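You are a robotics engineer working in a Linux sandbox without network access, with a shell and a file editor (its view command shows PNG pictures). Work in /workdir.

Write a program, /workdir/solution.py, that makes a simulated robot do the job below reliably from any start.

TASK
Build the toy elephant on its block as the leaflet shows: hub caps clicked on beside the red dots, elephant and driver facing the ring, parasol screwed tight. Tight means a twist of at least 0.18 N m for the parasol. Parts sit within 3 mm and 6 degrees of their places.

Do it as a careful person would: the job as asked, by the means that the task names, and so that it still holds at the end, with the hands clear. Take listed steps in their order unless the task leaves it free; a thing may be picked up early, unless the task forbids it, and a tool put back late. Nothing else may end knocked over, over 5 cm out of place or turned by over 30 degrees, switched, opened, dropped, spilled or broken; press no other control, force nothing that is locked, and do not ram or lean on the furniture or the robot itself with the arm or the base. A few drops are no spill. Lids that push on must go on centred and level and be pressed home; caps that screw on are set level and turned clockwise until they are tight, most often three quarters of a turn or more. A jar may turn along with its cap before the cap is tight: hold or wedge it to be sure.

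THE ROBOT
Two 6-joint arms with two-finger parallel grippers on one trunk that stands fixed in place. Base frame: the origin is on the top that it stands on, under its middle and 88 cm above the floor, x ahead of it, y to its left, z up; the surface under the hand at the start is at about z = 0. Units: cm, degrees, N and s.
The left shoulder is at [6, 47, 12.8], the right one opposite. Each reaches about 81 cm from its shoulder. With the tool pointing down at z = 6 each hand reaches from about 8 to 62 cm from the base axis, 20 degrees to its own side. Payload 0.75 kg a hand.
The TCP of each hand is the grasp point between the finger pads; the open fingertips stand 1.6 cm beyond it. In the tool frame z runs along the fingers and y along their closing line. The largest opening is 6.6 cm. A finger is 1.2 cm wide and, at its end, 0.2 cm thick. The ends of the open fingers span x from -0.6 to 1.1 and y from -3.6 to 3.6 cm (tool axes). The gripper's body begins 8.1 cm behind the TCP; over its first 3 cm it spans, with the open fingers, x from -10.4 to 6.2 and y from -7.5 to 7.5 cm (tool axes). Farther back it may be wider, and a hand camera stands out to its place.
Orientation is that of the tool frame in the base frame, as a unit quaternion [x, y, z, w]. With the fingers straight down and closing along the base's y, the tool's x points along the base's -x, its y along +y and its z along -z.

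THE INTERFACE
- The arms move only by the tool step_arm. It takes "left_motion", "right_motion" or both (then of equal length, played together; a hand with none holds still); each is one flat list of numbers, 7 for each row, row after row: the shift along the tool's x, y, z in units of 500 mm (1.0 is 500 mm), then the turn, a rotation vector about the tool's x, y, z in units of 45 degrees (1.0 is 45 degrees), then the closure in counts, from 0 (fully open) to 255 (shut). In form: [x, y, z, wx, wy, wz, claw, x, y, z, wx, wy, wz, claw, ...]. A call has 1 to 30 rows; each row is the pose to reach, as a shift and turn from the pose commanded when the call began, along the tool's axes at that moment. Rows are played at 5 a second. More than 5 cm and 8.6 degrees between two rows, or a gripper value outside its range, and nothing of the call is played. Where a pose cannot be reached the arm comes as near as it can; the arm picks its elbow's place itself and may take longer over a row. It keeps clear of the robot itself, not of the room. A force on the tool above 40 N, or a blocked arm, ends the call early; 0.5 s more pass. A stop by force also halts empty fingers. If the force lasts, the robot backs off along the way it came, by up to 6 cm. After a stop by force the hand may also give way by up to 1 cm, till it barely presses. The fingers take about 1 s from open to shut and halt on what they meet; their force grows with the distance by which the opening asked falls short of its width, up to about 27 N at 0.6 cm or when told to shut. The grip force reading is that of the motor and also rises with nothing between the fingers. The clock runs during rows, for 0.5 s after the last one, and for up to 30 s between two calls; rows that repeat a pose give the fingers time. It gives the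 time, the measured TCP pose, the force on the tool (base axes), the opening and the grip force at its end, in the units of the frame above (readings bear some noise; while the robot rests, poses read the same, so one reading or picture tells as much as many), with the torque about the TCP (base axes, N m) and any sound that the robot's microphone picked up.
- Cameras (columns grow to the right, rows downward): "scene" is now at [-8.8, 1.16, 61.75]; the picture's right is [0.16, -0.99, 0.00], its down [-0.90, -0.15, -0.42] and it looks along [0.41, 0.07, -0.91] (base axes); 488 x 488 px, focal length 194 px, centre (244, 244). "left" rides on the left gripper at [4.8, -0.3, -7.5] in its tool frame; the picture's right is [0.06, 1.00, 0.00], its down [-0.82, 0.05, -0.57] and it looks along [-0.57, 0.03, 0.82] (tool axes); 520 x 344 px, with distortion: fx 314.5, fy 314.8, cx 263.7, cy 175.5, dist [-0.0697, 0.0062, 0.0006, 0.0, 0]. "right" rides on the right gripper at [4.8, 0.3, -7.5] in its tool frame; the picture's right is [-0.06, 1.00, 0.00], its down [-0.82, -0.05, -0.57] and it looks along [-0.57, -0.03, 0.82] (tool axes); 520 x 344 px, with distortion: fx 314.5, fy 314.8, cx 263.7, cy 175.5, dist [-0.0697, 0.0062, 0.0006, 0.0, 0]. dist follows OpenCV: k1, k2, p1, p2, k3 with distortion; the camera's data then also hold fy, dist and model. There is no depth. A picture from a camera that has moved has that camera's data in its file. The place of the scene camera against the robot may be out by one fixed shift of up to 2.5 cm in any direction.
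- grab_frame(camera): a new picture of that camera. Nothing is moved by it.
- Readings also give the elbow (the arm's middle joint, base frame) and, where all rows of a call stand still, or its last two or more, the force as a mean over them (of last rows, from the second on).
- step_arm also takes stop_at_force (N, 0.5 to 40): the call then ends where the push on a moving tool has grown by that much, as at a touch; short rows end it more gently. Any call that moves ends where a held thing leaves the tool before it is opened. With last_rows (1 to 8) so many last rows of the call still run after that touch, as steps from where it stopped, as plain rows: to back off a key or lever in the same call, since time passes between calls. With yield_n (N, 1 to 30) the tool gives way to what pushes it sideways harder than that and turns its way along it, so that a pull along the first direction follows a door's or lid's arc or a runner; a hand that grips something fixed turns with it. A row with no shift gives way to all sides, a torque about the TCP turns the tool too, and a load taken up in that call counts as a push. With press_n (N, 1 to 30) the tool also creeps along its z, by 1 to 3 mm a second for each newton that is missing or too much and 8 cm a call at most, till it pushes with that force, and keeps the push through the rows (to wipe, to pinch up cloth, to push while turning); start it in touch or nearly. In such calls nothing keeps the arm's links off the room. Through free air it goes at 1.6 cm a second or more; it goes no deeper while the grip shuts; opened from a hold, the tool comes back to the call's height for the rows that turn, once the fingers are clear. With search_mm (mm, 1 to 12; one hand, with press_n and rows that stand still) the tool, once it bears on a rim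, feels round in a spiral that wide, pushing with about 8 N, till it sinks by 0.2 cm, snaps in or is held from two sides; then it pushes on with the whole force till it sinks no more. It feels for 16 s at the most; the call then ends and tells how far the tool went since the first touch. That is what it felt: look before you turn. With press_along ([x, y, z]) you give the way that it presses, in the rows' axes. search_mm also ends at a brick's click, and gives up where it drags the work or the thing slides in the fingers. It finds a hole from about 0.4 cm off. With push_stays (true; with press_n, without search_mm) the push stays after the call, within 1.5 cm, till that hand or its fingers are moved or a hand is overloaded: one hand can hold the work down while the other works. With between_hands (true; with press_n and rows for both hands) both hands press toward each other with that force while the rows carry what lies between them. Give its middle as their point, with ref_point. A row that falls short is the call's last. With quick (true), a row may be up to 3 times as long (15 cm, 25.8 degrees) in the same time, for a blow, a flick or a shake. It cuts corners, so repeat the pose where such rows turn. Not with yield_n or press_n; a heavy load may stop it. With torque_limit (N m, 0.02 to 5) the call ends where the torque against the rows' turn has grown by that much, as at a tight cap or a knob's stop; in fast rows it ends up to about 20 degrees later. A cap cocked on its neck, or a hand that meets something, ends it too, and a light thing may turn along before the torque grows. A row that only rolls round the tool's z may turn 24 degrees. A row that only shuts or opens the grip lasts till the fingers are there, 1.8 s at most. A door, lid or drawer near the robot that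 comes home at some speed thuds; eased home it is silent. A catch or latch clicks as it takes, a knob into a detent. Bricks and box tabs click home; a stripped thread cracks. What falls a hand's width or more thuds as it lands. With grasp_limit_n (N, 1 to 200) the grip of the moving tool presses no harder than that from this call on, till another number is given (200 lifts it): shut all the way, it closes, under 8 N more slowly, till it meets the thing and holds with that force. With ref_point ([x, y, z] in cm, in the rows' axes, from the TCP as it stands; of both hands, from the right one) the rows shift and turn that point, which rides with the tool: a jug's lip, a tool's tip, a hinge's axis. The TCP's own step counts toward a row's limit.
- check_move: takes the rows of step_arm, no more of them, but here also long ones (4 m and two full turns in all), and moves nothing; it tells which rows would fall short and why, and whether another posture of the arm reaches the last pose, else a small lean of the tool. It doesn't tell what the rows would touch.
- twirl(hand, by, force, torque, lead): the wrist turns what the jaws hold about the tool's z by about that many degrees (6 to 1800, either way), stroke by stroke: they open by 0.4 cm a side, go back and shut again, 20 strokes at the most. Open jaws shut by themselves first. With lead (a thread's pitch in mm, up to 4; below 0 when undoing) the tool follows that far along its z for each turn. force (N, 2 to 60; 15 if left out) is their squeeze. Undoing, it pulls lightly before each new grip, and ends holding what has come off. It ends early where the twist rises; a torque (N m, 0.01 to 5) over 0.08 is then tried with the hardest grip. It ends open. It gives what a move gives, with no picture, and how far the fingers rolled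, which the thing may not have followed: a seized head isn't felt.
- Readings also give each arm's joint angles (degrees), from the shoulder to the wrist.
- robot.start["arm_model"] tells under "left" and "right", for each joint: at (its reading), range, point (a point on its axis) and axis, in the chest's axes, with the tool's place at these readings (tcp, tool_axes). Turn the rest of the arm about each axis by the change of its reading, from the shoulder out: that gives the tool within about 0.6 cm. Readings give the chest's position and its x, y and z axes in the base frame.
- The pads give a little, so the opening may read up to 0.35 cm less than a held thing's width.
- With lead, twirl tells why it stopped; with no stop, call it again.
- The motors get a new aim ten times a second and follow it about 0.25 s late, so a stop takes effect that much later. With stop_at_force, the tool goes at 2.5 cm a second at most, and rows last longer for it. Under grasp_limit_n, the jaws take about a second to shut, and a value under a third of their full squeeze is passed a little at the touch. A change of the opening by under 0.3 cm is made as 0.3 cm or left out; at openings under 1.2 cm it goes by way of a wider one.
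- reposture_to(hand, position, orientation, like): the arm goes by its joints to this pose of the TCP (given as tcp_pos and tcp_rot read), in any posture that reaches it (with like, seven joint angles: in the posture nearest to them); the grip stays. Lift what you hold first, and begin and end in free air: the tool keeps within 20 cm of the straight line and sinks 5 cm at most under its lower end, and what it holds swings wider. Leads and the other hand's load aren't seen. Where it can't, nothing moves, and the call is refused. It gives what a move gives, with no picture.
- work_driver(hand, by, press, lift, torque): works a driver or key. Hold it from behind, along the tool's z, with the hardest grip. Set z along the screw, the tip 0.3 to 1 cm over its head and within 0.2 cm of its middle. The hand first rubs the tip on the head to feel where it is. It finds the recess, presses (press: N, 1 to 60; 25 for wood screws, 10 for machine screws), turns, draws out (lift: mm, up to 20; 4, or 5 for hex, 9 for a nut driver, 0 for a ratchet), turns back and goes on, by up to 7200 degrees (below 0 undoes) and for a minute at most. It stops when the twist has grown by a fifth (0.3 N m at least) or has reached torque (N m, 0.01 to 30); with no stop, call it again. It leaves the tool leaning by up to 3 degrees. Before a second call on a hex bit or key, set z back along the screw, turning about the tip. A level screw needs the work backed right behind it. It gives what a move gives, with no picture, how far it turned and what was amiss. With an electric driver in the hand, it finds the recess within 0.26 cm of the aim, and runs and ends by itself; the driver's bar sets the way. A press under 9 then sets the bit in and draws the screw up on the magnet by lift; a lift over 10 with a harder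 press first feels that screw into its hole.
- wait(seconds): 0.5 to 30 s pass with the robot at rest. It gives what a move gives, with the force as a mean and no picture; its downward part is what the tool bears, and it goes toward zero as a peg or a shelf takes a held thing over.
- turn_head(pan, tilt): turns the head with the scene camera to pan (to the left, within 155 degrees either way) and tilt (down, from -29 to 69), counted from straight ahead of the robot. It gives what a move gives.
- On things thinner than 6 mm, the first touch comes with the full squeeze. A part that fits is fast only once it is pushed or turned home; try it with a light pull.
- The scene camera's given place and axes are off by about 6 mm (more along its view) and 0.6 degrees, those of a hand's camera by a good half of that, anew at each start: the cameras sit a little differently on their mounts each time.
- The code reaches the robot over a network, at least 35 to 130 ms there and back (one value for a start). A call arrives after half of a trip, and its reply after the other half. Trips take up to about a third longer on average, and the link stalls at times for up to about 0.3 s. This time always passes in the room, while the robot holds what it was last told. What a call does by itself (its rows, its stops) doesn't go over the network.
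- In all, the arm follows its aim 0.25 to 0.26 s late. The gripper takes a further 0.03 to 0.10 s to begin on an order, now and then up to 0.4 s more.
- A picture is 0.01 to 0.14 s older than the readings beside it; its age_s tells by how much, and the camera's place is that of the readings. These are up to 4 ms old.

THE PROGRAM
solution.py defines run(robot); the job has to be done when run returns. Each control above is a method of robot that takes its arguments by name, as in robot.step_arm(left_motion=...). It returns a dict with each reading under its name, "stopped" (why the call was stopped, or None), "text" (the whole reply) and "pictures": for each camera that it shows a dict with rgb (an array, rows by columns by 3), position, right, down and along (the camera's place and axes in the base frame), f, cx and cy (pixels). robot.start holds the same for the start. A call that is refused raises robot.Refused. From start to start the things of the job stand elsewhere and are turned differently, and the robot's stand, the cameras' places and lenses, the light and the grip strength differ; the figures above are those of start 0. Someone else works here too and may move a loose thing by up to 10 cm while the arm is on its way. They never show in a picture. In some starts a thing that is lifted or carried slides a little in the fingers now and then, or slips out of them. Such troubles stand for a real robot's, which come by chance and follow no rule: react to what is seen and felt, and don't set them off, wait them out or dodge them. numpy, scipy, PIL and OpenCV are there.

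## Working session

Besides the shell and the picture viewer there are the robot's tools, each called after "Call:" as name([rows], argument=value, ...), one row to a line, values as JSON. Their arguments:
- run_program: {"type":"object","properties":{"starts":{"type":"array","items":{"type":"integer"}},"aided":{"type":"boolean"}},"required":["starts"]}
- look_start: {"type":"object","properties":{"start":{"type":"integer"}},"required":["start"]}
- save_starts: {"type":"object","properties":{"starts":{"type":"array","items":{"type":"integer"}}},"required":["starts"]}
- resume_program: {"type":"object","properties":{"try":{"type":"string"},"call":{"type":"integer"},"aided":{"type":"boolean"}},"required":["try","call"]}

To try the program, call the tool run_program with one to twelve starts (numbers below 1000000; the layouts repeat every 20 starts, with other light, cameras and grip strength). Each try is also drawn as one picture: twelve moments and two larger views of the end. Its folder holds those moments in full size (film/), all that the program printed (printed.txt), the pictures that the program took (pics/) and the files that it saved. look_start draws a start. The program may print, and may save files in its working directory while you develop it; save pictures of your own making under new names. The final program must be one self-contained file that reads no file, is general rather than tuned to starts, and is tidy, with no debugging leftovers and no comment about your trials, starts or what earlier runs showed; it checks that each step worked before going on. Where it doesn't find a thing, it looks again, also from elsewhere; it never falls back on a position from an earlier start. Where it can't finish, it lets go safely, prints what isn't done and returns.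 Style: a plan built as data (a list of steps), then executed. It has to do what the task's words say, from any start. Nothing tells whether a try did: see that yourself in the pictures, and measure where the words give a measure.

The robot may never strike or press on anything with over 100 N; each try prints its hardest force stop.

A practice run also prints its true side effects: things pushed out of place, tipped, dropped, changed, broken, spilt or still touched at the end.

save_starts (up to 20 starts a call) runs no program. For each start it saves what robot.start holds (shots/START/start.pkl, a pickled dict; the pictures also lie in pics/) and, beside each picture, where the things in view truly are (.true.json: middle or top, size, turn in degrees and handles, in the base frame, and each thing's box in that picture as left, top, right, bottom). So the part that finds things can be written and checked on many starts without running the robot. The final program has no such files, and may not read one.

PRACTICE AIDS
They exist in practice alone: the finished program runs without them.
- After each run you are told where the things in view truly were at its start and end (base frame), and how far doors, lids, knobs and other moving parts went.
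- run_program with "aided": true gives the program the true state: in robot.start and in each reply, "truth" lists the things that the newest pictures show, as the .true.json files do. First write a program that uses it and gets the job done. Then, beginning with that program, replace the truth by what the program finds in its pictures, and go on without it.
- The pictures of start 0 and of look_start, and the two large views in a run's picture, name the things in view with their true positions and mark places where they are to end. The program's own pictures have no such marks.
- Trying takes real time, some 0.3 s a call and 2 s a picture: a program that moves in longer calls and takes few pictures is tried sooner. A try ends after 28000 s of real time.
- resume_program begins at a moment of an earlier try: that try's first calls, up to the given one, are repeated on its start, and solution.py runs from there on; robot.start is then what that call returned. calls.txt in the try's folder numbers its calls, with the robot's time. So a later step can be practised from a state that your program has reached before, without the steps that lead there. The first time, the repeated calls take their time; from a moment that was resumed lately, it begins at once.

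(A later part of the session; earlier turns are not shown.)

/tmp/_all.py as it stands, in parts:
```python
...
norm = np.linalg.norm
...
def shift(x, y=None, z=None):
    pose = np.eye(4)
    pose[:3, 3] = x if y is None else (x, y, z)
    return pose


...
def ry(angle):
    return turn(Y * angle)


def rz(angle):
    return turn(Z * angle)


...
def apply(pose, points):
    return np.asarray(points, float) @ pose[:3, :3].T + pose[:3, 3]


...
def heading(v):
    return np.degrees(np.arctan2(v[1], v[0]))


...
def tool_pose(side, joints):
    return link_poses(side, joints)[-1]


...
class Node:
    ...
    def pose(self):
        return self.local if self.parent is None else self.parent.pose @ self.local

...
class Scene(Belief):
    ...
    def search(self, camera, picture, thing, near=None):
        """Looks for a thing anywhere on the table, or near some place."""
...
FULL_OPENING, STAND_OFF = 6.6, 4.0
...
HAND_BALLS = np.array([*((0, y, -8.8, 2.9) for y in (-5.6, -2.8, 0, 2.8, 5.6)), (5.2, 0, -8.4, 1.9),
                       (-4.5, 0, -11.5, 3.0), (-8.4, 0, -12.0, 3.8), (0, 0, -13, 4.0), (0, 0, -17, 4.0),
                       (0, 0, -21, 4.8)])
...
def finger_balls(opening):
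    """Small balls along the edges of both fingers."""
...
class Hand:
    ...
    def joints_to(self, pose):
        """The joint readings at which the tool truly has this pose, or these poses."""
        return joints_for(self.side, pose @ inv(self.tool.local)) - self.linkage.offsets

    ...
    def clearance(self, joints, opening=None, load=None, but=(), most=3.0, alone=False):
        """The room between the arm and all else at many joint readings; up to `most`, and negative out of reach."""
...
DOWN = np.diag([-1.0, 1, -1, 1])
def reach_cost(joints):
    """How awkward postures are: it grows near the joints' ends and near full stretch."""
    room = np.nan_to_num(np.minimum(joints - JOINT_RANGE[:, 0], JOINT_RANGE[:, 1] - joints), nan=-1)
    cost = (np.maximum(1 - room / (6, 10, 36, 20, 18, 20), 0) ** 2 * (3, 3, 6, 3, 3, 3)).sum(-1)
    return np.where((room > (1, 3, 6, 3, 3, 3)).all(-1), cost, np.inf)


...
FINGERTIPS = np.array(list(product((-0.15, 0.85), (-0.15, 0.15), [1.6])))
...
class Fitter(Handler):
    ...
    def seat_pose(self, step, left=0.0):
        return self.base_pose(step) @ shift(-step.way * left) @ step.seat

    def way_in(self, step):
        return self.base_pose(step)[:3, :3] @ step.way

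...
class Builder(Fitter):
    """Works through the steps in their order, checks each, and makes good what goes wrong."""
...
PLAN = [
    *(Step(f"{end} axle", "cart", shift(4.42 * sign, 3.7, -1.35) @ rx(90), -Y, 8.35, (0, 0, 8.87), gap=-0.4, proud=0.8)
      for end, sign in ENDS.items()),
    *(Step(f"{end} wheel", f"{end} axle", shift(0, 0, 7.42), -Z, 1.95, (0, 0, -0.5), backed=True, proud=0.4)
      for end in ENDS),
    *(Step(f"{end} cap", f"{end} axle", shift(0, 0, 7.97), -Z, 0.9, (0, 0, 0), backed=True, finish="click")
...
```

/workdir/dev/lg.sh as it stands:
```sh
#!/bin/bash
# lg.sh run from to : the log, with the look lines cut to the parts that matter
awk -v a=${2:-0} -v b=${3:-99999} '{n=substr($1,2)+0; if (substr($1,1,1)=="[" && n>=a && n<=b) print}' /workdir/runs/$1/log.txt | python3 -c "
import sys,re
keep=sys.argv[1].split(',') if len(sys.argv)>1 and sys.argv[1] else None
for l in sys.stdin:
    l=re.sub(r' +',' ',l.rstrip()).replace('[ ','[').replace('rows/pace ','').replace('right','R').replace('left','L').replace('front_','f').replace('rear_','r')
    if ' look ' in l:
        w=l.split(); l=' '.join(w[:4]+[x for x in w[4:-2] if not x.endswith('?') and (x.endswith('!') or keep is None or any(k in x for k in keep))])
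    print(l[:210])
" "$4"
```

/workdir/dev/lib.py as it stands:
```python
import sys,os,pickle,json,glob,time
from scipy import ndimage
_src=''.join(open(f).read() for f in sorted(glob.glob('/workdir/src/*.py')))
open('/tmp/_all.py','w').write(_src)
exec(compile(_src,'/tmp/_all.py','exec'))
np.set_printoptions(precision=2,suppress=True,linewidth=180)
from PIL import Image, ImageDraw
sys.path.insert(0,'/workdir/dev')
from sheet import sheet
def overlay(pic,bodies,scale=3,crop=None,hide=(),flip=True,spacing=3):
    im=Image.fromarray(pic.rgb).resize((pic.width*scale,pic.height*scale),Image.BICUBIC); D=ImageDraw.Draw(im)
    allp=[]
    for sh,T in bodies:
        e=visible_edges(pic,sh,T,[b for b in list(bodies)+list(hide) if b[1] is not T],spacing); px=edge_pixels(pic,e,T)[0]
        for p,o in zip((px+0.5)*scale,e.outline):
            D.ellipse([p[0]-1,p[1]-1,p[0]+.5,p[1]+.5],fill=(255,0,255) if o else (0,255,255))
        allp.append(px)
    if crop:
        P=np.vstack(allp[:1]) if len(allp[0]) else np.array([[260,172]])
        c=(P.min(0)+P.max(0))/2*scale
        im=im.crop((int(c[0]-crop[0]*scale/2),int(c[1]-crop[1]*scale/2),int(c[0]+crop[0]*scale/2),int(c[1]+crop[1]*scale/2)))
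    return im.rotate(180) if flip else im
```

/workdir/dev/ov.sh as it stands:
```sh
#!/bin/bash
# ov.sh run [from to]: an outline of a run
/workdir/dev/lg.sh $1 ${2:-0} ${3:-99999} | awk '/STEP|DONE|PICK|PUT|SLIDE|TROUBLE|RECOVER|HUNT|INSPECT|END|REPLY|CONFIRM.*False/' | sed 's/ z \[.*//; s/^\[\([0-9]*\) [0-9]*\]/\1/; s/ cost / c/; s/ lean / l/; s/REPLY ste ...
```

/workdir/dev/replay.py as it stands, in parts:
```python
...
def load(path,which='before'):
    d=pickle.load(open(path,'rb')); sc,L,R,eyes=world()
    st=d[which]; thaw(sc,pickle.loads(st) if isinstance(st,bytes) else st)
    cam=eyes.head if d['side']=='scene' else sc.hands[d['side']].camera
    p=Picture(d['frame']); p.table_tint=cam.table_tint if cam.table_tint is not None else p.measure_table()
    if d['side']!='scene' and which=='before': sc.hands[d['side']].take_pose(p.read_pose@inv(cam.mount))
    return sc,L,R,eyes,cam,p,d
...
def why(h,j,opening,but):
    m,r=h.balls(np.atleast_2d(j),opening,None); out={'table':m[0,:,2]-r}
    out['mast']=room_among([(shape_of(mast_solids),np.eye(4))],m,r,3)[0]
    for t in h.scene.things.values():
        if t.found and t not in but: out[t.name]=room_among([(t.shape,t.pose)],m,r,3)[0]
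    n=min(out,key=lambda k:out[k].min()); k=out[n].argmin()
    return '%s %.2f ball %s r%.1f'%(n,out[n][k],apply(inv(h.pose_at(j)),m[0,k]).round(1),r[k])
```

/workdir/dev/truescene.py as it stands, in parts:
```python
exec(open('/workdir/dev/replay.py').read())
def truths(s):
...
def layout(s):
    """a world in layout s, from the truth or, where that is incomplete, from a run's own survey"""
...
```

```bash
cd /workdir; cat > /tmp/t.py <<'E'
exec(open('/workdir/dev/replay.py').read())
from scipy.optimize import differential_evolution
np.set_printoptions(precision=1,suppress=True,linewidth=200)
B,G,bad,good=pickle.load(open('/tmp/bg.pkl','rb'))
def fit(name,dist,bounds):
    f=lambda x:(np.maximum(dist(x,B)+.1,0)**2).sum()+(np.maximum(.1-dist(x,G),0)**2).sum()
    r=differential_evolution(f,bounds,seed=0,tol=1e-3,maxiter=250,popsize=10); print(name,r.x,'%.1f'%r.fun,'%.1f %.1f'%(dist(r.x,B).max(),dist(r.x,G).min()),(dist(r.x,B)>0).sum(),(dist(r.x,G)<0).sum())
    return r.x
def d1(x,P):
    pts=P[:,None,:3,3]-P[:,None,:3,2]*np.linspace(x[0],x[0]+x[1],6)[:,None]
    return norm(np.maximum(np.stack([abs(pts[...,0])-x[2],abs(pts[...,1])-x[3],pts[...,2]-x[4]],-1),0),axis=-1).min(1)-x[5]
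fit('box',d1,[(-2,20),(0,20),(0,15),(0,15),(-10,30),(0,25)])
def d2(x,P):
    loc=np.array([(a,b,-c) for a in (x[6],x[7]) for b in (-x[8],0,x[8]) for c in (x[0],x[0]+x[1])])
    pts=loc@np.swapaxes(P[:,:3,:3],1,2)+P[:,None,:3,3]
    return np.hypot(np.hypot(pts[...,0]-x[2],pts[...,1]-x[3]),np.maximum(pts[...,2]-x[4],0)).min(1)-x[5]
fit('handbox',d2,[(-2,20),(0,20),(-5,5),(-5,5),(-10,30),(0,25),(-11,0),(0,7),(0,8)])
print(np.array([[*b[:3,3],*b[:3,2]] for b in B[np.argsort(-np.hypot(B[:,0,3],B[:,1,3]))[:10]]]))
print(np.array([[*b[:3,3],*b[:3,2]] for b in G[np.argsort(np.hypot(G[:,0,3],G[:,1,3])+G[:,2,3])[:10]]]))
E
python3 /tmp/t.py | tail -40
```

```text
box [ 3.8 12.6  2.8  1.7 16.2 13.3] 167.0 1.9 -3.1 103 68
handbox [ 2.7  9.9  0.8  0.2 13.  13.6 -0.4  0.   3.4] 45.1 2.4 -1.5 38 51
[[ 17.   13.3   3.   -0.    0.6  -0.8]
 [ 19.2  -8.    3.    0.3   0.1  -0.9]
 [ 18.8   8.6   3.4   0.2   0.2  -1. ]
 [  8.5 -18.8   2.6  -0.1  -0.3  -0.9]
 [ 16.9  11.8   4.7   0.1   0.5  -0.9]
 [  6.1 -19.3   3.9  -0.6  -0.7  -0.4]
 [ 13.  -14.9   3.   -0.2  -0.5  -0.8]
 [ 17.8   7.1   4.7   0.3  -0.1  -0.9]
 [ 16.3   9.6   4.4  -0.1   0.9  -0.5]
 [ 16.7  -8.7   4.8   0.5   0.3  -0.9]]
[[  3.6 -11.5   3.1  -0.3   0.4  -0.9]
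 [  6.4 -10.8   3.1  -0.    0.4  -0.9]
 [ 12.6  -4.3   2.5  -0.7  -0.   -0.7]
 [  7.6  10.    3.6  -0.5  -0.2  -0.9]
 [ 11.6  -5.4   3.6  -0.2   0.1  -1. ]
 [  5.  -11.9   3.7   0.    0.1  -1. ]
 [  4.  -12.8   3.3  -0.2   0.7  -0.7]
 [  6.1 -12.2   3.1  -0.6   0.2  -0.7]
 [ 10.8   9.    3.1  -0.1  -0.1  -1. ]
 [ 14.9   0.7   2.2  -0.2  -0.   -1. ]]
```

```bash
cd /workdir; cat > /tmp/t.py <<'E'
exec(open('/workdir/dev/replay.py').read())
from scipy.optimize import differential_evolution
np.set_printoptions(precision=1,suppress=True,linewidth=200)
B,G,bad,good=pickle.load(open('/tmp/bg.pkl','rb'))
def fit(name,dist,bounds):
    f=lambda x:(np.maximum(dist(x,B)+.1,0)**2).sum()+(np.maximum(.1-dist(x,G),0)**2).sum()
    r=differential_evolution(f,bounds,seed=0,tol=1e-3,maxiter=400,popsize=10); print(name,r.x,'%.1f'%r.fun,'%.1f %.1f'%(dist(r.x,B).max(),dist(r.x,G).min()),(dist(r.x,B)>0).sum(),(dist(r.x,G)<0).sum())
    return r.x
def d2(x,P):
    loc=np.array([(x[2],b*x[3],-x[4]) for b in (-1,0,1)]+[(x[6],b*x[7],-x[8]) for b in (-1,0,1)]+[(x[10],0,-x[11])])
    rad=np.array([x[5]]*3+[x[9]]*3+[x[12]])
    pts=loc@np.swapaxes(P[:,:3,:3],1,2)+P[:,None,:3,3]
    return (np.hypot(np.hypot(pts[...,0]-x[0],pts[...,1]),np.maximum(pts[...,2]-x[1],0))-rad).min(1)
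fit('3',d2,[(-5,5),(0,25),(-3,3),(0,8),(-2,6),(5,20),(-3,3),(0,8),(5,14),(5,20),(-11,7),(5,22),(5,20)])
b=np.vstack([HAND_BALLS,finger_balls(6.6)[::4]])
def d3(x,P):
    pts=b[:,:3]@np.swapaxes(P[:,:3,:3],1,2)+P[:,None,:3,3]
    return (np.hypot(np.hypot(pts[...,0]-x[0],pts[...,1]),np.maximum(pts[...,2]-x[1],0))-b[:,3]).min(1)-x[2]
fit('own',d3,[(-5,5),(0,25),(0,20)])
E
python3 /tmp/t.py | tail -40
```

```text
3 [  1.2   5.6  -0.2   3.6   1.3  12.5  -0.2   2.6   9.8  15.9 -10.6  14.4  12.2] 17.5 0.8 -1.1 45 40
own [ 1.3  3.7 10.7] 29.6 1.4 -1.3 57 40
```

```bash
cd /workdir; grep -n "def saddle_solids" -A14 src/c_models.py; cat dev/dry.py; cat > /tmp/t.py <<'E'
import json,glob,numpy as np
for k in range(20):
    f=glob.glob(f'/workdir/shots/{k}/pics/*scene*.true.json') or glob.glob(f'/workdir/shots/{k}/**/*scene*.true.json',recursive=True)
    t=json.load(open(f[0])); t=t if isinstance(t,list) else t.get('things',t)
    o=[]
    for x in t:
        p=np.array(x.get('middle',x.get('top'))); d=min(np.hypot(p[0]-7.3,abs(p[1])-47),np.hypot(*p[:2])+6)
        if d<19: o.append((x['name'],p.round(1).tolist(),round(d,1)))
    print(k,o)
E
python3 /tmp/t.py
```

```text
102:def saddle_solids():
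103-    """From the lower end of its hole; the flaps hang down on either side of x."""
104-    half = np.array([(2.8, -2.93, 2.6, -2.93), (2.8, -1.04, 2.6, -1.15), (1.39, 0.23, 1.3, 0)])
105-    rings = [[(-2.0, v, w), (2.0, v, w), (2.0, y, z), (-2.0, y, z)]
106-             for y, z, v, w in np.vstack([half, half[::-1] * (-1, 1, -1, 1)])]
107-    return [loft(rings, RED), spot(0.34, shift(0, 0, 0.23), HOLE),
108-            *(box((-2.0, 2.6 * side, -3.2), (2.0, 2.8 * side, -2.93), weight=0.5) for side in (1, -1))]
109-
110-
111-def seat_solids():
112-    """From the middle of its underside."""
113-    return [lathe([(0.34, 0), (1.3, 0), (1.85, 0.32), (1.88, 1.7), (2.07, 1.77), (2.09, 1.97), (1.69, 1.97),
114-                   (1.68, 0.35), (0.34, 0.35)], sides=36, closed=True)]
115-
116-
"""dry.py layouts: the whole plan with a perfect robot and perfect knowledge; reports costs, relays and the least clearance"""
exec(open('/workdir/dev/truescene.py').read())
class Refused(Exception): pass
OUT=[]
def fake_play(self,aims,**o):
    self.aim=np.array(aims[-1]); STAT['rows']+=len(aims); STAT['calls']+=1
    return True
def fake_follow(self,path,pace=1.0,free=True,**o):
    p=spaced(self.side,np.vstack([self.joints,path]),pace); STAT['rows']+=len(p)+3; STAT['calls']+=1+len(p)//27
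    fine=spaced(self.side,np.vstack([self.joints,path]),0.15,False)
    but=self.scene.family(self.held) if self.held else []
    r=self.clearance(fine,but=but,alone=True).min(); r2=self.clearance(fine,but=list(self.scene.things.values())).min()
    if min(r,r2)<0.1 and not (sys._getframe(2).f_code.co_name in ('push','back','let_go','unbrace') and r2>0.1): OUT.append(f'<{self.side[0]} tight {r:.2f} {r2:.2f} {sys._getframe(1).f_code.co_name}/{sys._getframe(2).f_code.co_name}>')
    self.linkage.joints=np.array(path[-1]); self.linkage.correct(0); self.aim=self.joints
    return True
def fake_grip(self,opening,limit=200):
    self.opening=round(opening,2) if opening>0 else STAT['width']; STAT['calls']+=1; STAT['rows']+=6
Hand.play,Hand.follow,Hand.grip=fake_play,fake_follow,fake_grip
Hand.take_aim=lambda s:None
def fake_look(self,hand,slacks=None,**k):
    STAT['looks']+=1; self.scene.sounds='snap'
    return {t:True for t in self.scene.things.values()}
Eyes.look=fake_look
_g=Handler.grasp
def grasp(self,thing,hold):
    STAT['width']=hold.grip.width; g=hold.grip.pose
    OUT.append(f"{thing.name.replace('front ','f').replace('rear ','r')[:5]}:{hold.hand.side[0]}{hold.cost:.0f}/{np.degrees(np.arctan2(-g[0,2],-g[2,2])):.0f}")
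    return _g(self,thing,hold)
Handler.grasp=grasp
def fake_screw(self,step):
    part=self.scene[step.part]; hold,arc=self.plan_strokes(part); OUT.append(f'screw {hold.hand.side[0]}{hold.cost:.0f}/{arc}'); self.approach(part,hold)
Fitter.screw=fake_screw
def dry(s,plan=PLAN):
    global STAT
    STAT=dict(rows=0,calls=0,looks=0); OUT.clear(); w=layout(s)
    if not w: return
    b=Builder.__new__(Builder); b.scene,b.hands,b.eyes=w[0],list(w[1:3]),w[3]; b.steps={st.part:st for st in PLAN}; b.done=set(); t0=time.time()
    try:
        for st in plan:
            for h in b.hands: h.park()
            b.carry_out(st)
    except Trouble as e: OUT.append(f'FAIL {st.part}: {e}')
    print(s,'%.0fs'%(time.time()-t0),' '.join(OUT),STAT['calls'],STAT['looks'],flush=True)
    return b
if __name__=='__main__':
    for s in map(int,sys.argv[1].split(',')): dry(s)Traceback (most recent call last):
  File "/tmp/t.py", line 7, in <module>
    p=np.array(x.get('middle',x.get('top'))); d=min(np.hypot(p[0]-7.3,abs(p[1])-47),np.hypot(*p[:2])+6)
                                                             ~^^^
IndexError: too many indices for array: array is 0-dimensional, but 1 were indexed
```

```bash
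cd /workdir; cat > /tmp/t.py <<'E'
exec(open('/workdir/dev/truescene.py').read())
np.set_printoptions(precision=1,suppress=True,linewidth=200)
for k in range(20):
    w=layout(k); o=[]
    for t in w[0].things.values():
        if t.found:
            p=t.middle; d=min(np.hypot(p[0]-7.3,abs(p[1])-47),np.hypot(*p[:2])+6)
            if d<20: o.append(f'{t.name} {p} {d:.1f} yaw {heading(t.pose[:,0]):.0f}')
    print(k,*o)
E
python3 /tmp/t.py
```

```text
0 saddle [20.  43.8  1.7] 13.1 yaw -73
1 saddle [20.5 33.8  1.7] 18.7 yaw 97 seat [11.4 30.3  1. ] 17.2 yaw 0
2 seat [19.2 35.9  1. ] 16.3 yaw 179
3
4
5
6
7
8 saddle [23.7 40.2  1.7] 17.8 yaw -64
9 seat [20.9 32.6  1. ] 19.8 yaw -107
10
11 saddle [15.5 33.6  1.7] 15.7 yaw 78 parasol [ 21.7 -37.9   2.4] 17.0 yaw -23
12
13
14
15 saddle [18.6 33.6  1.7] 17.5 yaw -54
16
17 saddle [ 1.5 13.4  1.7] 19.5 yaw -5
18 saddle [26.3 41.   1.7] 19.9 yaw 162
19 parasol [ 19.8 -33.7   2.4] 18.3 yaw 158
```

View /workdir/start0/pics/000_scene.png

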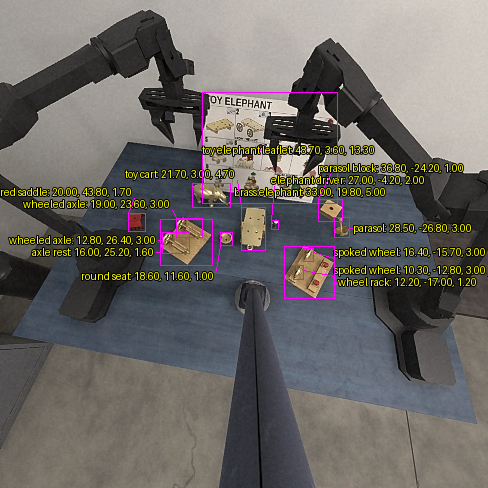

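```bash
cd /workdir; cat > /tmp/t.py <<'E'
exec(open('/workdir/dev/replay.py').read())
np.set_printoptions(precision=1,suppress=True,linewidth=200)
def bld(run,call):
    sc,L,R,eyes,cam,p,d=load(f'/workdir/runs/{run}/looks/{call}.pkl','after')
    b=Builder.__new__(Builder); b.scene,b.hands,b.eyes=sc,[L,R],eyes; b.steps={s.part:s for s in PLAN}; return b
for run,call in (('031_start40',196),('031_start57',156),('031_start49',266)):
    try: self=bld(run,call)
    except Exception as e: print(e); continue
    hand=self.hands[0]; step=self.steps['rear axle']
    axle, way = self.scene[step.part], self.way_in(step)
    grid = np.array(list(product(range(-40, 41, 20), range(30, 71, 10), range(-90, 91, 45))))
    turns = [rz(heading(way) + aside) @ ry(-lean) @ DOWN @ rz(spin) for aside, lean, spin in grid]
    def tool(turned, left):
        reach = FINGERTIPS @ (way @ turned[:3, :3])
        touch = FINGERTIPS[reach > reach.max() - 0.05].mean(0)
        return shift(apply(self.seat_pose(step, left), (0, 0, -0.5))) @ turned @ shift(-touch)
    joints = hand.joints_to(np.array([[tool(turned, left) for turned in turns] for left in (0, 4)]))
    rooms=np.array([hand.clearance(joints[0], 0, but=list(self.scene.things.values()), most=4) - 2,
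                       hand.clearance(joints[1], FULL_OPENING, but=[axle], most=1.5),
                       2.5 * hand.clearance(joints[0], 0, but=[axle], alone=True)])
    room=rooms.min(0); rc=reach_cost(joints).max(0)
    costs = rc + abs(grid - (0, 50, 0)) @ (0.03, 0.04, 0.02)+np.where(room > 0.3, 4 * np.maximum(1.5 - room, 0), np.inf)
    print(run)
    for k in [*np.argsort(costs)[:4],*np.where((grid[:,0]==0)&(grid[:,2]==0))[0]]: print(grid[k],'%.1f %.1f'%(costs[k],rc[k]),rooms[:,k],joints[0,k],why(hand,joints[1,k],6.6,[axle]) if rooms[1,k]>-9 else '')
out=pickle.load(open('/workdir/runs/033_start0/reach.pkl','rb')); import re
b=np.vstack([HAND_BALLS,finger_balls(6.6)]); B=[];G=[]
for s,p,t in out:
    if norm(tool_pose(s,p[-1])[:2,3])<15:
        if 'short' in t: B.append(tool_pose(s,p[int(re.search(r'\(row (\d+)',t).group(1))-1]))
        else: G.append(tool_pose(s,p[-1]))
for top in (3,12,30):
    d=lambda P:np.sort([(np.hypot(np.hypot(*apply(T,b[:,:3])[:,:2].T),np.maximum(apply(T,b[:,:3])[:,2]-top,0))-b[:,3]).min() for T in P])
    print(top,d(B),d(G)[:12])
E
python3 /tmp/t.py; grep -E "look" runs/031_start49/log.txt | awk '{n=substr($1,2)+0; if (n>260 && n<270) print}' | cut -c1-100
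```

```text
031_start40
[40 50  0] 4.2 2.2 [1.3 1.5 2.3] [ -70.     8.7  133.   122.1   17.8 -134.9] rest 1.88 ball [ 5.2  0.  -8.4] r1.9
[40 50 45] 4.3 2.2 [1.7 1.5 2.3] [-70.1   8.7 132.9 121.7  17.8 -89.6] table 1.89 ball [ 0.8 -3.5  1.6] r0.0
[ 0 60  0] 4.6 1.3 [0.8 1.5 2.5] [ -46.    14.9  132.8 -113.2   40.   147.1] table 2.76 ball [ 5.2  0.  -8.4] r1.9
[ 40  60 -45] 5.1 2.6 [1.6 1.5 2.5] [-70.3  11.  137.7 145.3  31.4 156.7] rest 2.02 ball [ 0.   5.6 -8.8] r2.9
[ 0 30  0] inf 0.0 [-3.1  0.9  2.5] [-54.8  11.3 116.  -32.1  31.   61.1] mast 3.00 ball [ 0.  -5.6 -8.8] r2.9
[ 0 40  0] inf 0.3 [-1.9  1.5  2.5] [-51.8  10.4 122.8 -61.1  25.9  91.2] mast 3.00 ball [-0.  -5.6 -8.8] r2.9
[ 0 50  0] inf 0.8 [-0.3  1.5  2.5] [-48.8  11.5 128.5 -93.   29.4 124.6] mast 3.00 ball [ 0.  -5.6 -8.8] r2.9
[ 0 60  0] 4.6 1.3 [0.8 1.5 2.5] [ -46.    14.9  132.8 -113.2   40.   147.1] table 2.76 ball [ 5.2  0.  -8.4] r1.9
[ 0 70  0] inf 2.0 [-1.2  0.8  2. ] [ -43.9   20.4  135.3 -123.6   53.8  160.2] table 0.79 ball [ 5.2  0.  -8.4] r1.9
031_start57
[40 50  0] 2.5 1.3 [1.5 1.5 2.5] [ -73.8   21.6  111.3   88.3   19.7 -105.4] rest 1.77 ball [ 5.2  0.  -8.4] r1.9
[ 40  50 -45] 3.0 0.9 [2.  1.5 2.5] [ -72.7   21.2  110.8   86.3   18.9 -147.6] rest 1.60 ball [ 1.5  5.  -5.6] r1.5
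[ 0 50  0] 3.1 0.0 [1.3 0.7 2.5] [-57.2  22.5 109.7 -86.6  24.  107.3] elephant 0.73 ball [ 5.2 -0.  -8.4] r1.9
[40 40 45] 3.3 0.4 [1.4 1.5 2.4] [-72.2  22.  104.   41.7  22.8 -13.4] table 2.26 ball [ 0.8 -3.5  1.6] r0.0
[ 0 30  0] inf 0.0 [-1.1  1.5  2.5] [-61.   24.8  94.4 -24.8  36.5  44.7] elephant 2.19 ball [ 5.2  0.  -8.4] r1.9
[ 0 40  0] inf 0.0 [0.1 1.1 2.5] [-59.1  22.7 102.9 -48.3  26.2  68.5] elephant 1.07 ball [ 5.2  0.  -8.4] r1.9
[ 0 50  0] 3.1 0.0 [1.3 0.7 2.5] [-57.2  22.5 109.7 -86.6  24.  107.3] elephant 0.73 ball [ 5.2 -0.  -8.4] r1.9
[ 0 60  0] inf 0.0 [ 0.8 -0.7  2.5] [ -55.5   24.3  114.9 -117.2   31.9  138.7] elephant -0.67 ball [-0.   5.6 -8.8] r2.9
[ 0 70  0] inf 0.1 [-1.2 -2.1 -3. ] [ -54.1   28.1  118.1 -132.4   44.7  154.9] elephant -2.08 ball [  0.   0. -13.] r4.0
[Errno 2] No such file or directory: '/workdir/runs/031_start49/looks/266.pkl'
3 [ 5.3  5.5  6.9  7.  11.2] [5.9 5.9 6.  6.1 6.3 6.5 6.5 6.7 6.8 6.9 6.9 6.9]
12 [2.  3.2 4.1 5.2 5.2] [5.  5.4 5.5 5.5 5.7 5.7 5.8 6.1 6.2 6.5 6.5 6.5]
30 [2.  2.  3.2 5.2 5.2] [4.3 4.8 5.  5.2 5.4 5.5 5.5 5.7 5.7 5.8 6.2 6.2]
[263 524] look right rack:0.61/736 cart:0.67/133 block:0.61/21? front_axle:0.67/54 rest:0.54/78 rear
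[265 528] look right cart:0.62/135 rear_axle:0.70/86 block:0.76/87 front_axle:0.00/0? rest:0.60/43 r
[267 534] look left cart:0.62/87 rear_axle:0.64/311 rear_wheel:0.76/46 parasol:0.00/11? driver:0.00/
```

```bash
cd /workdir; dev/ov.sh 031_start45 | tail -n +5 | cut -c1-900; dev/ov.sh 031_start46 | grep -E "TROUBLE"; dev/ov.sh 031_start47 | cut -c1-300
```

```text
143 STEP rear wheel; 143 PICK rear wheel R c1.5 l70; 188 DONE rear wheel [0.01 0.1 0.89]; 
192 STEP front cap; 192 PICK front cap R c2.9 l70; 238  stopped in row 5 (R hand): the force on the tool passed its limit at 40 N (the readin; 244 TROUBLE the front cap does not click on; 247 PUT front cap [18.77 -6. 0.8 ] [1. 0. 0.]; 
258 STEP front cap; 258 PICK front cap R c3.1 l100; 270 PUT front cap [24. -2.23 0.8 ] [1. 0. 0.]; 278 PICK front cap R c2.0 l60; 324  None {'heard': 'snap'}; 335 INSPECT front cap True [0.12 0.03 0.44]; 335 DONE front cap [0.12 0.03 0.44]; 
339 STEP rear cap; 339 PICK rear cap R c4.0 l70; 385  None {'heard': 'snap'}; 394 DONE rear cap [0.16 0.07 1.28]; 
397 STEP elephant; 397 PICK elephant L c0.8 l-20; 447 DONE elephant [0.06 0.04 0.94]; 
451 STEP saddle; 451 PICK saddle L c2.3 l-30; 480 DONE saddle [0.06 0.12 0.62]; 
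482 STEP seat; 482 PICK seat L c0.4 l-20; 514 INSPECT seat True [0.11 0.1 0.53]; 514 DONE seat [0.11 0.1 0.53]; 
516 STEP driver; 516 PICK driver R c1.6 l-10; 619 TROUBLE the driver does not go in; 621 PUT driver [17.82 -5.69 0. ] [0. 0. 1.]; 
635 STEP driver; 635 PICK driver R c1.8 l-10; 725 TROUBLE the driver does not go in; 727 PUT driver [18. -5.65 0. ] [0. 0. 1.]; 
740 STEP driver; 740 PICK driver R c2.1 l-10; 767 DONE driver [0.16 0.02 1.11]; 
770 STEP parasol; 770 PICK parasol R c2.6 l-70; 812 PICK parasol R c3.9 l-20; 1019 DONE parasol [-0. 0.1 0.64]; 1021 INSPECT front axle True [0.04 0.08 0.99]; 1021 INSPECT rear axle True [0.04 0.1 0.35]; 1023 INSPECT front wheel True [0.15 0.09 0.74]; 1025 INSPECT rear wheel True [0.05 0.1 0.79]; 1027 INSPECT front cap True [0.07 0.07 1.68]; 1030 INSPECT rear cap True [0.08 0.03 0.93]; 1032 INSPECT elephant True [-0.01 0.02 0.91]; 1032 INSPECT saddle True [0.05 0.1 0.33]; 1032 INSPECT seat True [0.05 0.2 0.97]; 1034 INSPECT driver True [-0. 0.01 0.82]; 1036 INSPECT parasol True [0.07 0.13 0.26]; 1037 END [] cpu 117; 
424 STEP parasol; 424 PICK parasol R c1.6 l-50; 435  stopped in row 9 (R hand): the held thing L the tool; the commanded pose is now the m; 437 TROUBLE the R hand was stopped on its way; 

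18 STEP front axle; 18 PICK front axle L c3.5 l-100; 48 DONE front axle [0.14 0.08 1.21]; 
51 STEP rear axle; 51 PICK elephant L c0.5 l10; 62 PUT elephant [17.03 4.17 0.5 ] [0. 0. 1.]; 72 PICK rear axle L c1.0 l-120; 102 DONE rear axle [0.05 0.05 0.33]; 
104 STEP front wheel; 104 PICK front wheel R c1.0 l70; 143 DONE front wheel [0.19 0.08 1.94]; 
147 STEP rear wheel; 147 PICK rear wheel R c3.7 l70; 185 DONE rear wheel [-0.02 0.17 1.3 ]; 
189 STEP front cap; 189 PICK front cap R c3.9 l70; 248  None {'heard': 'snap'}; 257 DONE front cap [0.11 0.01 0.27]; 
260 STEP rear cap; 260 PICK rear cap R c4.3 l0; 271 PUT rear cap [30.77 -15. 0.8 ] [1. 0. 0.]; 279 PICK rear cap R c1.6 l60; 351  None {'heard': 'snap'}; 360 DONE rear cap [0.15 0.07 0.32]; 
363 STEP elephant; 363 PICK elephant L c0.8 l10; 395 DONE elephant [0.04 0.03 1.2 ]; 
398 STEP saddle; 398 PICK saddle L c1.0 l-10; 430 DONE saddle [0.02 0.07 0.54]; 
432 STEP seat; 432 PICK seat L c0.7 l-20; 464 DONE seat [0.12 0.11 0.74]; 
466 STEP driver; 466 PICK driver R c3.2 l-10; 523 INSPECT driver True [0.06 0.05 1.09]; 523 DONE driver [0.06 0.05 1.09]; 
526 STEP parasol; 526 PICK parasol R c5.0 l-110; 556 PICK parasol L c2.8 l-10; 751 DONE parasol [0.01 0.15 0.62]; 753 INSPECT front axle True [0.11 0.06 0.28]; 753 INSPECT rear axle True [0.05 0.07 0.8 ]; 755 INSPECT front wheel True [0.14 0.09 1.13]; 757 INSPECT rear wheel True [0.05 0.11 1.07]; 75
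```

```bash
cd /workdir; dev/lg.sh 031_start45 212 246 fcap | grep -v headfit | cut -c1-110 | awk '!/ look /' | sed 's/ rot .*//'; dev/lg.sh 031_start45 528 575 driver,eleph | cut -c1-110 | sed 's/ rot .*//; s/ F \[/ F[/' 
```

```text
[212 414] tip L 1.88 aside [0.01 0.01 1.53]
[213 416] move R 0.3 err [0.16 0.03 0.03] at [33.32 -8.9 5.67] F [5.6 6.8 0.5] op 1.50
[214 416] tip L 1.61 aside [0.22 0. 0.01]
[215 419] move R 0.15 err [-0.12 -0.14 -0.14] at [33.05 -8.55 5.5 ] F [-4.3 -4.7 -3.9] op 1.50
[216 421] move R 0.15 err [-0.06 -0.07 -0.04] at [33.11 -8.48 5.6 ] F [-2. -2.2 -3.1] op 1.50
[217 423] move R 0.15 err [-0.02 0.02 0.03] at [33.15 -8.39 5.67] F [-1.5 -1.7 -1.8] op 1.50
[218 423] tip L 1.13 aside [0. 0. 0.05]
[219 425] move R 0.12 err [0.03 -0.42 -0.18] at [33.19 -7.93 5.45] F [-9.9 -18.3 2.7] op 1.50
[220 425] tip L 0.68 aside [0. -0. -0.02]
[221 430] move R 0.12 err [0.01 -0.15 -0.08] at [33.25 -7.29 5.52] F [-6.4 -12.6 0.4] op 1.50
[222 430] tip L 0.34 aside [0.08 0. -0.01]
[223 433] move R 0.12 err [0.02 -0.47 -0.01] at [33.29 -7.15 5.52] F [-9.3 -19.3 2.3] op 1.50
[224 433] tip L 0.23 aside [0.08 0. -0.03]
[225 435] move L 0.12 err [0.66 0.21 0.2 ] at [33.92 3.28 5.44] F [-0.5 16.1 5.4] op 0.00
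[226 437] move R 0.12 err [0.01 -0.04 0.02] at [33.38 -7.08 5.54] F [-9.2 -23.5 2.3] op 1.50
[227 437] tip L 0.23 aside [0.09 0. -0.01]
[228 439] move L 0.12 err [0.68 0.22 0.15] at [33.89 3.28 5.39] F [-0.1 18.8 3.8] op 0.00
[229 441] move R 0.12 err [-0.01 -0.07 -0.01] at [33.4 -7.06 5.53] F [-8.1 -29.7 2.2] op 1.50
[230 441] tip L 0.23 aside [0.03 0. -0.02]
[231 443] move L 0.12 err [0.67 0.21 0.17] at [33.85 3.28 5.41] F [5.9 15.9 3.3] op 0.00
[232 445] move R 0.12 err [-0.1 -0.1 -0.03] at [33.39 -7.05 5.51] F [-10.2 -34.9 3.5] op 1.50
[233 445] tip L 0.21 aside [0.04 0. -0.05]
[234 447] move L 0.12 err [0.66 0.23 0.17] at [33.84 3.29 5.41] F [11.5 15.7 -0.1] op 0.00
[235 449] move R 0.12 err [-0.09 -0.08 -0.07] at [33.39 -7.04 5.5 ] F [-8.6 -37.4 3.3] op 1.50
[236 449] tip L 0.20 aside [0.03 0. -0.07]
[237 451] move L 0.12 err [0.67 0.24 0.17] at [33.84 3.29 5.41] F [1.4 26.9 4.5] op 0.00
[238 452] REPLY step_arm stopped in row 5 (R hand): the force on the tool passed its limit at 40 N (the readin
[240 454] move R 0.12 err [-0.14 -0.2 -0.07] at [33.33 -7.14 5.51] F [-0.2 -1.4 -1.8] op 1.50
[241 454] tip L 0.30 aside [-0.03 -0. -0.03]
[242 456] move L 0.12 err [0.6 0.2 0.22] at [33.8 3.25 5.47] F [4. 27.5 4.3] op 0.00
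[243 458] move R 0.12 err [-0.17 0.06 -0.03] at [33.33 -7. 5.52] F [6.7 -18.2 1.8] op 1.50
[244 458] tip L 0.18 aside [0.02 0. -0.05]
[244 458] TROUBLE the front cap does not click on
[244 458] STATE 5
[245 461] move R 0.2 err [0.02 0.07 0.07] at [33.5 -8.49 5.61] F [0.7 1.2 -1.4] op 1.50
[246 464] move L 0.25 err [0.09 0.05 0.01] at [33.84 6.37 8. ] F [0.4 0. -3.1] op 0.00
[528 1000] look R elephant:0.60/254 driver:0.64/199
[528 1000] tip L 2.71 aside [-0.05 0.3 0. ]
[529 1002] move R 0.3 err [-0.04 0.09 -0.03] at [32.41 -1.77 17.71] F[4.7 10.7 3.6] op 1.60
[530 1002] look R elephant:0.61/243 driver:0.65/202
[530 1002] tip L 1.46 aside [-0.03 0.19 0. ]
[531 1005] move R 0.15 err [-0.04 -0.02 -0.09] at [32.4 -1.88 17.15] F[4.2 8.5 1.8] op 1.60
[532 1007] move R 0.15 err [0.08 0. -0.14] at [32.52 -1.87 17.09] F[10.1 19.7 8. ] op 1.60
[533 1009] move R 0.15 err [-0. 0.14 0.14] at [32.44 -1.72 17.38] F[5. 11.6 3.1] op 1.60
[534 1011] move R 0.15 err [-0.04 -0.02 0.26] at [32.4 -1.88 17.49] F[-6.5 -12.6 -6.9] op 1.60
[535 1011] look R elephant:0.58/246 driver:0.64/201
[535 1011] tip L 1.26 aside [-0.04 0.12 0. ]
[536 1014] move R 0.12 err [0. 0.06 0.71] at [32.43 -1.81 17.04] F[10.8 22.4 8. ] op 1.60
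[537 1014] look R elephant:0.57/236 driver:0.64/204
[537 1014] tip L 0.80 aside [-0.01 0.21 0. ]
[538 1020] move L 1.0 err [0.11 0.09 -0.16] at [37.57 7.06 16.26] F[7.3 -5.6 1.9] op 6.56
[539 1022] move R 0.15 err [-0.06 -0.03 0.36] at [32.39 -1.9 17.6 ] F[1.1 1.5 0.7] op 1.60
[540 1025] move R 0.15 err [-0.03 0.09 -0.18] at [32.43 -1.79 17.06] F[4.1 8.3 7.2] op 1.60
[541 1027] move R 0.15 err [-0.02 0.04 -0.18] at [32.43 -1.84 17.06] F[7.2 15.8 6.9] op 1.60
[542 1029] move R 0.15 err [0.07 0.13 -0.01] at [32.53 -1.75 17.23] F[2.9 5.6 1. ] op 1.60
[543 1029] look R elephant:0.60/227 driver:0.64/202
[543 1029] tip L 0.99 aside [0.07 0.21 -0. ]
[544 1029] look L elephant:0.64/472 driver:0.75/59
[544 1029] tip L 0.98 aside [0.07 0.22 -0. ]
[545 1032] move R 0.15 err [0.01 0.07 -0.01] at [32.46 -1.82 17.24] F[6.4 15.1 5. ] op 1.60
[546 1032] look R elephant:0.60/238 driver:0.64/202
[546 1032] tip L 0.97 aside [0.02 0.16 -0. ]
[547 1032] look L elephant:0.63/464 driver:0.74/62
[547 1032] tip L 0.97 aside [0.02 0.17 -0. ]
[548 1034] move R 0.12 err [-0.02 -0.13 0.64] at [32.42 -2.02 16.98] F[10. 21.1 7.8] op 1.60
[549 1034] look R elephant:0.57/240 driver:0.64/205
[549 1034] tip L 0.72 aside [-0.01 0.02 0. ]
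[550 1034] look L elephant:0.64/467 driver:0.73/56
[550 1034] tip L 0.72 aside [-0.01 0.02 0. ]
[551 1037] move R 0.12 err [-0.02 -0.12 0.44] at [32.43 -2.02 16.96] F[-2.8 -5.6 8.3] op 1.60
[552 1037] look R elephant:0.58/236 driver:0.65/201
[552 1037] tip L 0.71 aside [-0.01 0.01 0. ]
[553 1037] look L elephant:0.64/467 driver:0.73/56
[553 1037] tip L 0.71 aside [-0. 0.01 0. ]
[554 1039] move R 0.12 err [-0.16 0.05 0.45] at [32.5 -1.86 16.97] F[-10.8 -20. -1.8] op 1.60
[555 1039] look R elephant:0.57/240 driver:0.66/199
[555 1039] tip L 0.70 aside [-0. 0.04 -0. ]
[556 1039] look L elephant:0.64/465 driver:0.76/55
[556 1039] tip L 0.70 aside [-0.01 0.05 -0. ]
[557 1042] move R 0.12 err [-0.12 -0.02 0.51] at [32.48 -1.65 17.04] F[-11.9 -21.6 -1.1] op 1.60
[558 1042] look R elephant:0.57/241 cart:0.14/41! driver:0.66/198 faxle:0.19/53! fwheel:0.35/46!
[558 1042] tip L 0.76 aside [-0. 0.05 -0. ]
[559 1042] look L elephant:0.65/463 driver:0.71/57
[559 1042] tip L 0.74 aside [-0.01 0.05 -0. ]
[560 1044] move R 0.12 err [0.07 -0.02 0.53] at [32.49 -1.43 17.07] F[-4. -7.8 5.9] op 1.60
[561 1044] look R elephant:0.52/237 cart:0.22/41! driver:0.66/198 faxle:0.11/51!
[561 1044] tip L 0.79 aside [-0.01 0.09 -0. ]
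[562 1044] look L elephant:0.63/461 driver:0.73/56
[562 1044] tip L 0.78 aside [-0.01 0.09 -0. ]
[563 1047] move R 0.12 err [0.13 -0.03 0.48] at [32.43 -1.41 17.02] F[-7. -18.9 -0.5] op 1.60
[564 1047] look R elephant:0.54/240 cart:0.19/42! driver:0.66/200 faxle:0.16/54! fwheel:0.34/44!
[564 1047] tip L 0.72 aside [-0.03 0.07 -0. ]
[565 1047] look L elephant:0.63/462 driver:0.77/54
[565 1047] tip L 0.74 aside [-0.02 0.07 -0. ]
[566 1050] move R 0.12 err [0.09 -0.03 0.43] at [32.42 -1.57 16.98] F[2.5 7.5 13.9] op 1.60
[567 1050] look R elephant:0.58/237 cart:0.33/35! driver:0.66/198 faxle:0.24/53! fwheel:0.35/45!
[567 1050] tip L 0.71 aside [-0.01 0.02 -0. ]
[568 1050] look L elephant:0.65/459 driver:0.75/59
[568 1050] tip L 0.70 aside [-0.02 0.03 -0. ]
[569 1052] move R 0.12 err [-0.08 0.08 0.46] at [32.46 -1.61 17.01] F[10.3 22.4 7.5] op 1.60
[570 1052] look R elephant:0.58/238 driver:0.65/201
[570 1052] tip L 0.73 aside [0.01 0.06 -0. ]
[571 1052] look L elephant:0.63/466 driver:0.75/57
[571 1052] tip L 0.72 aside [-0. 0.07 -0. ]
[572 1055] move R 0.15 err [0.01 -0.1 -0.15] at [32.51 -1.64 17.13] F[-4.8 -12.5 -7.1] op 1.60
[573 1057] move R 0.15 err [-0.09 0.14 0.25] at [32.42 -1.41 17.53] F[6.1 13.6 5. ] op 1.60
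[574 1059] move R 0.15 err [-0.1 0.07 -0.22] at [32.4 -1.48 17.06] F[8.1 20.3 9.4] op 1.60
[575 1061] move R 0.15 err [-0.07 -0. 0.1 ] at [32.44 -1.54 17.38] F[-7.2 -14.6 -7.7] op 1.60
```

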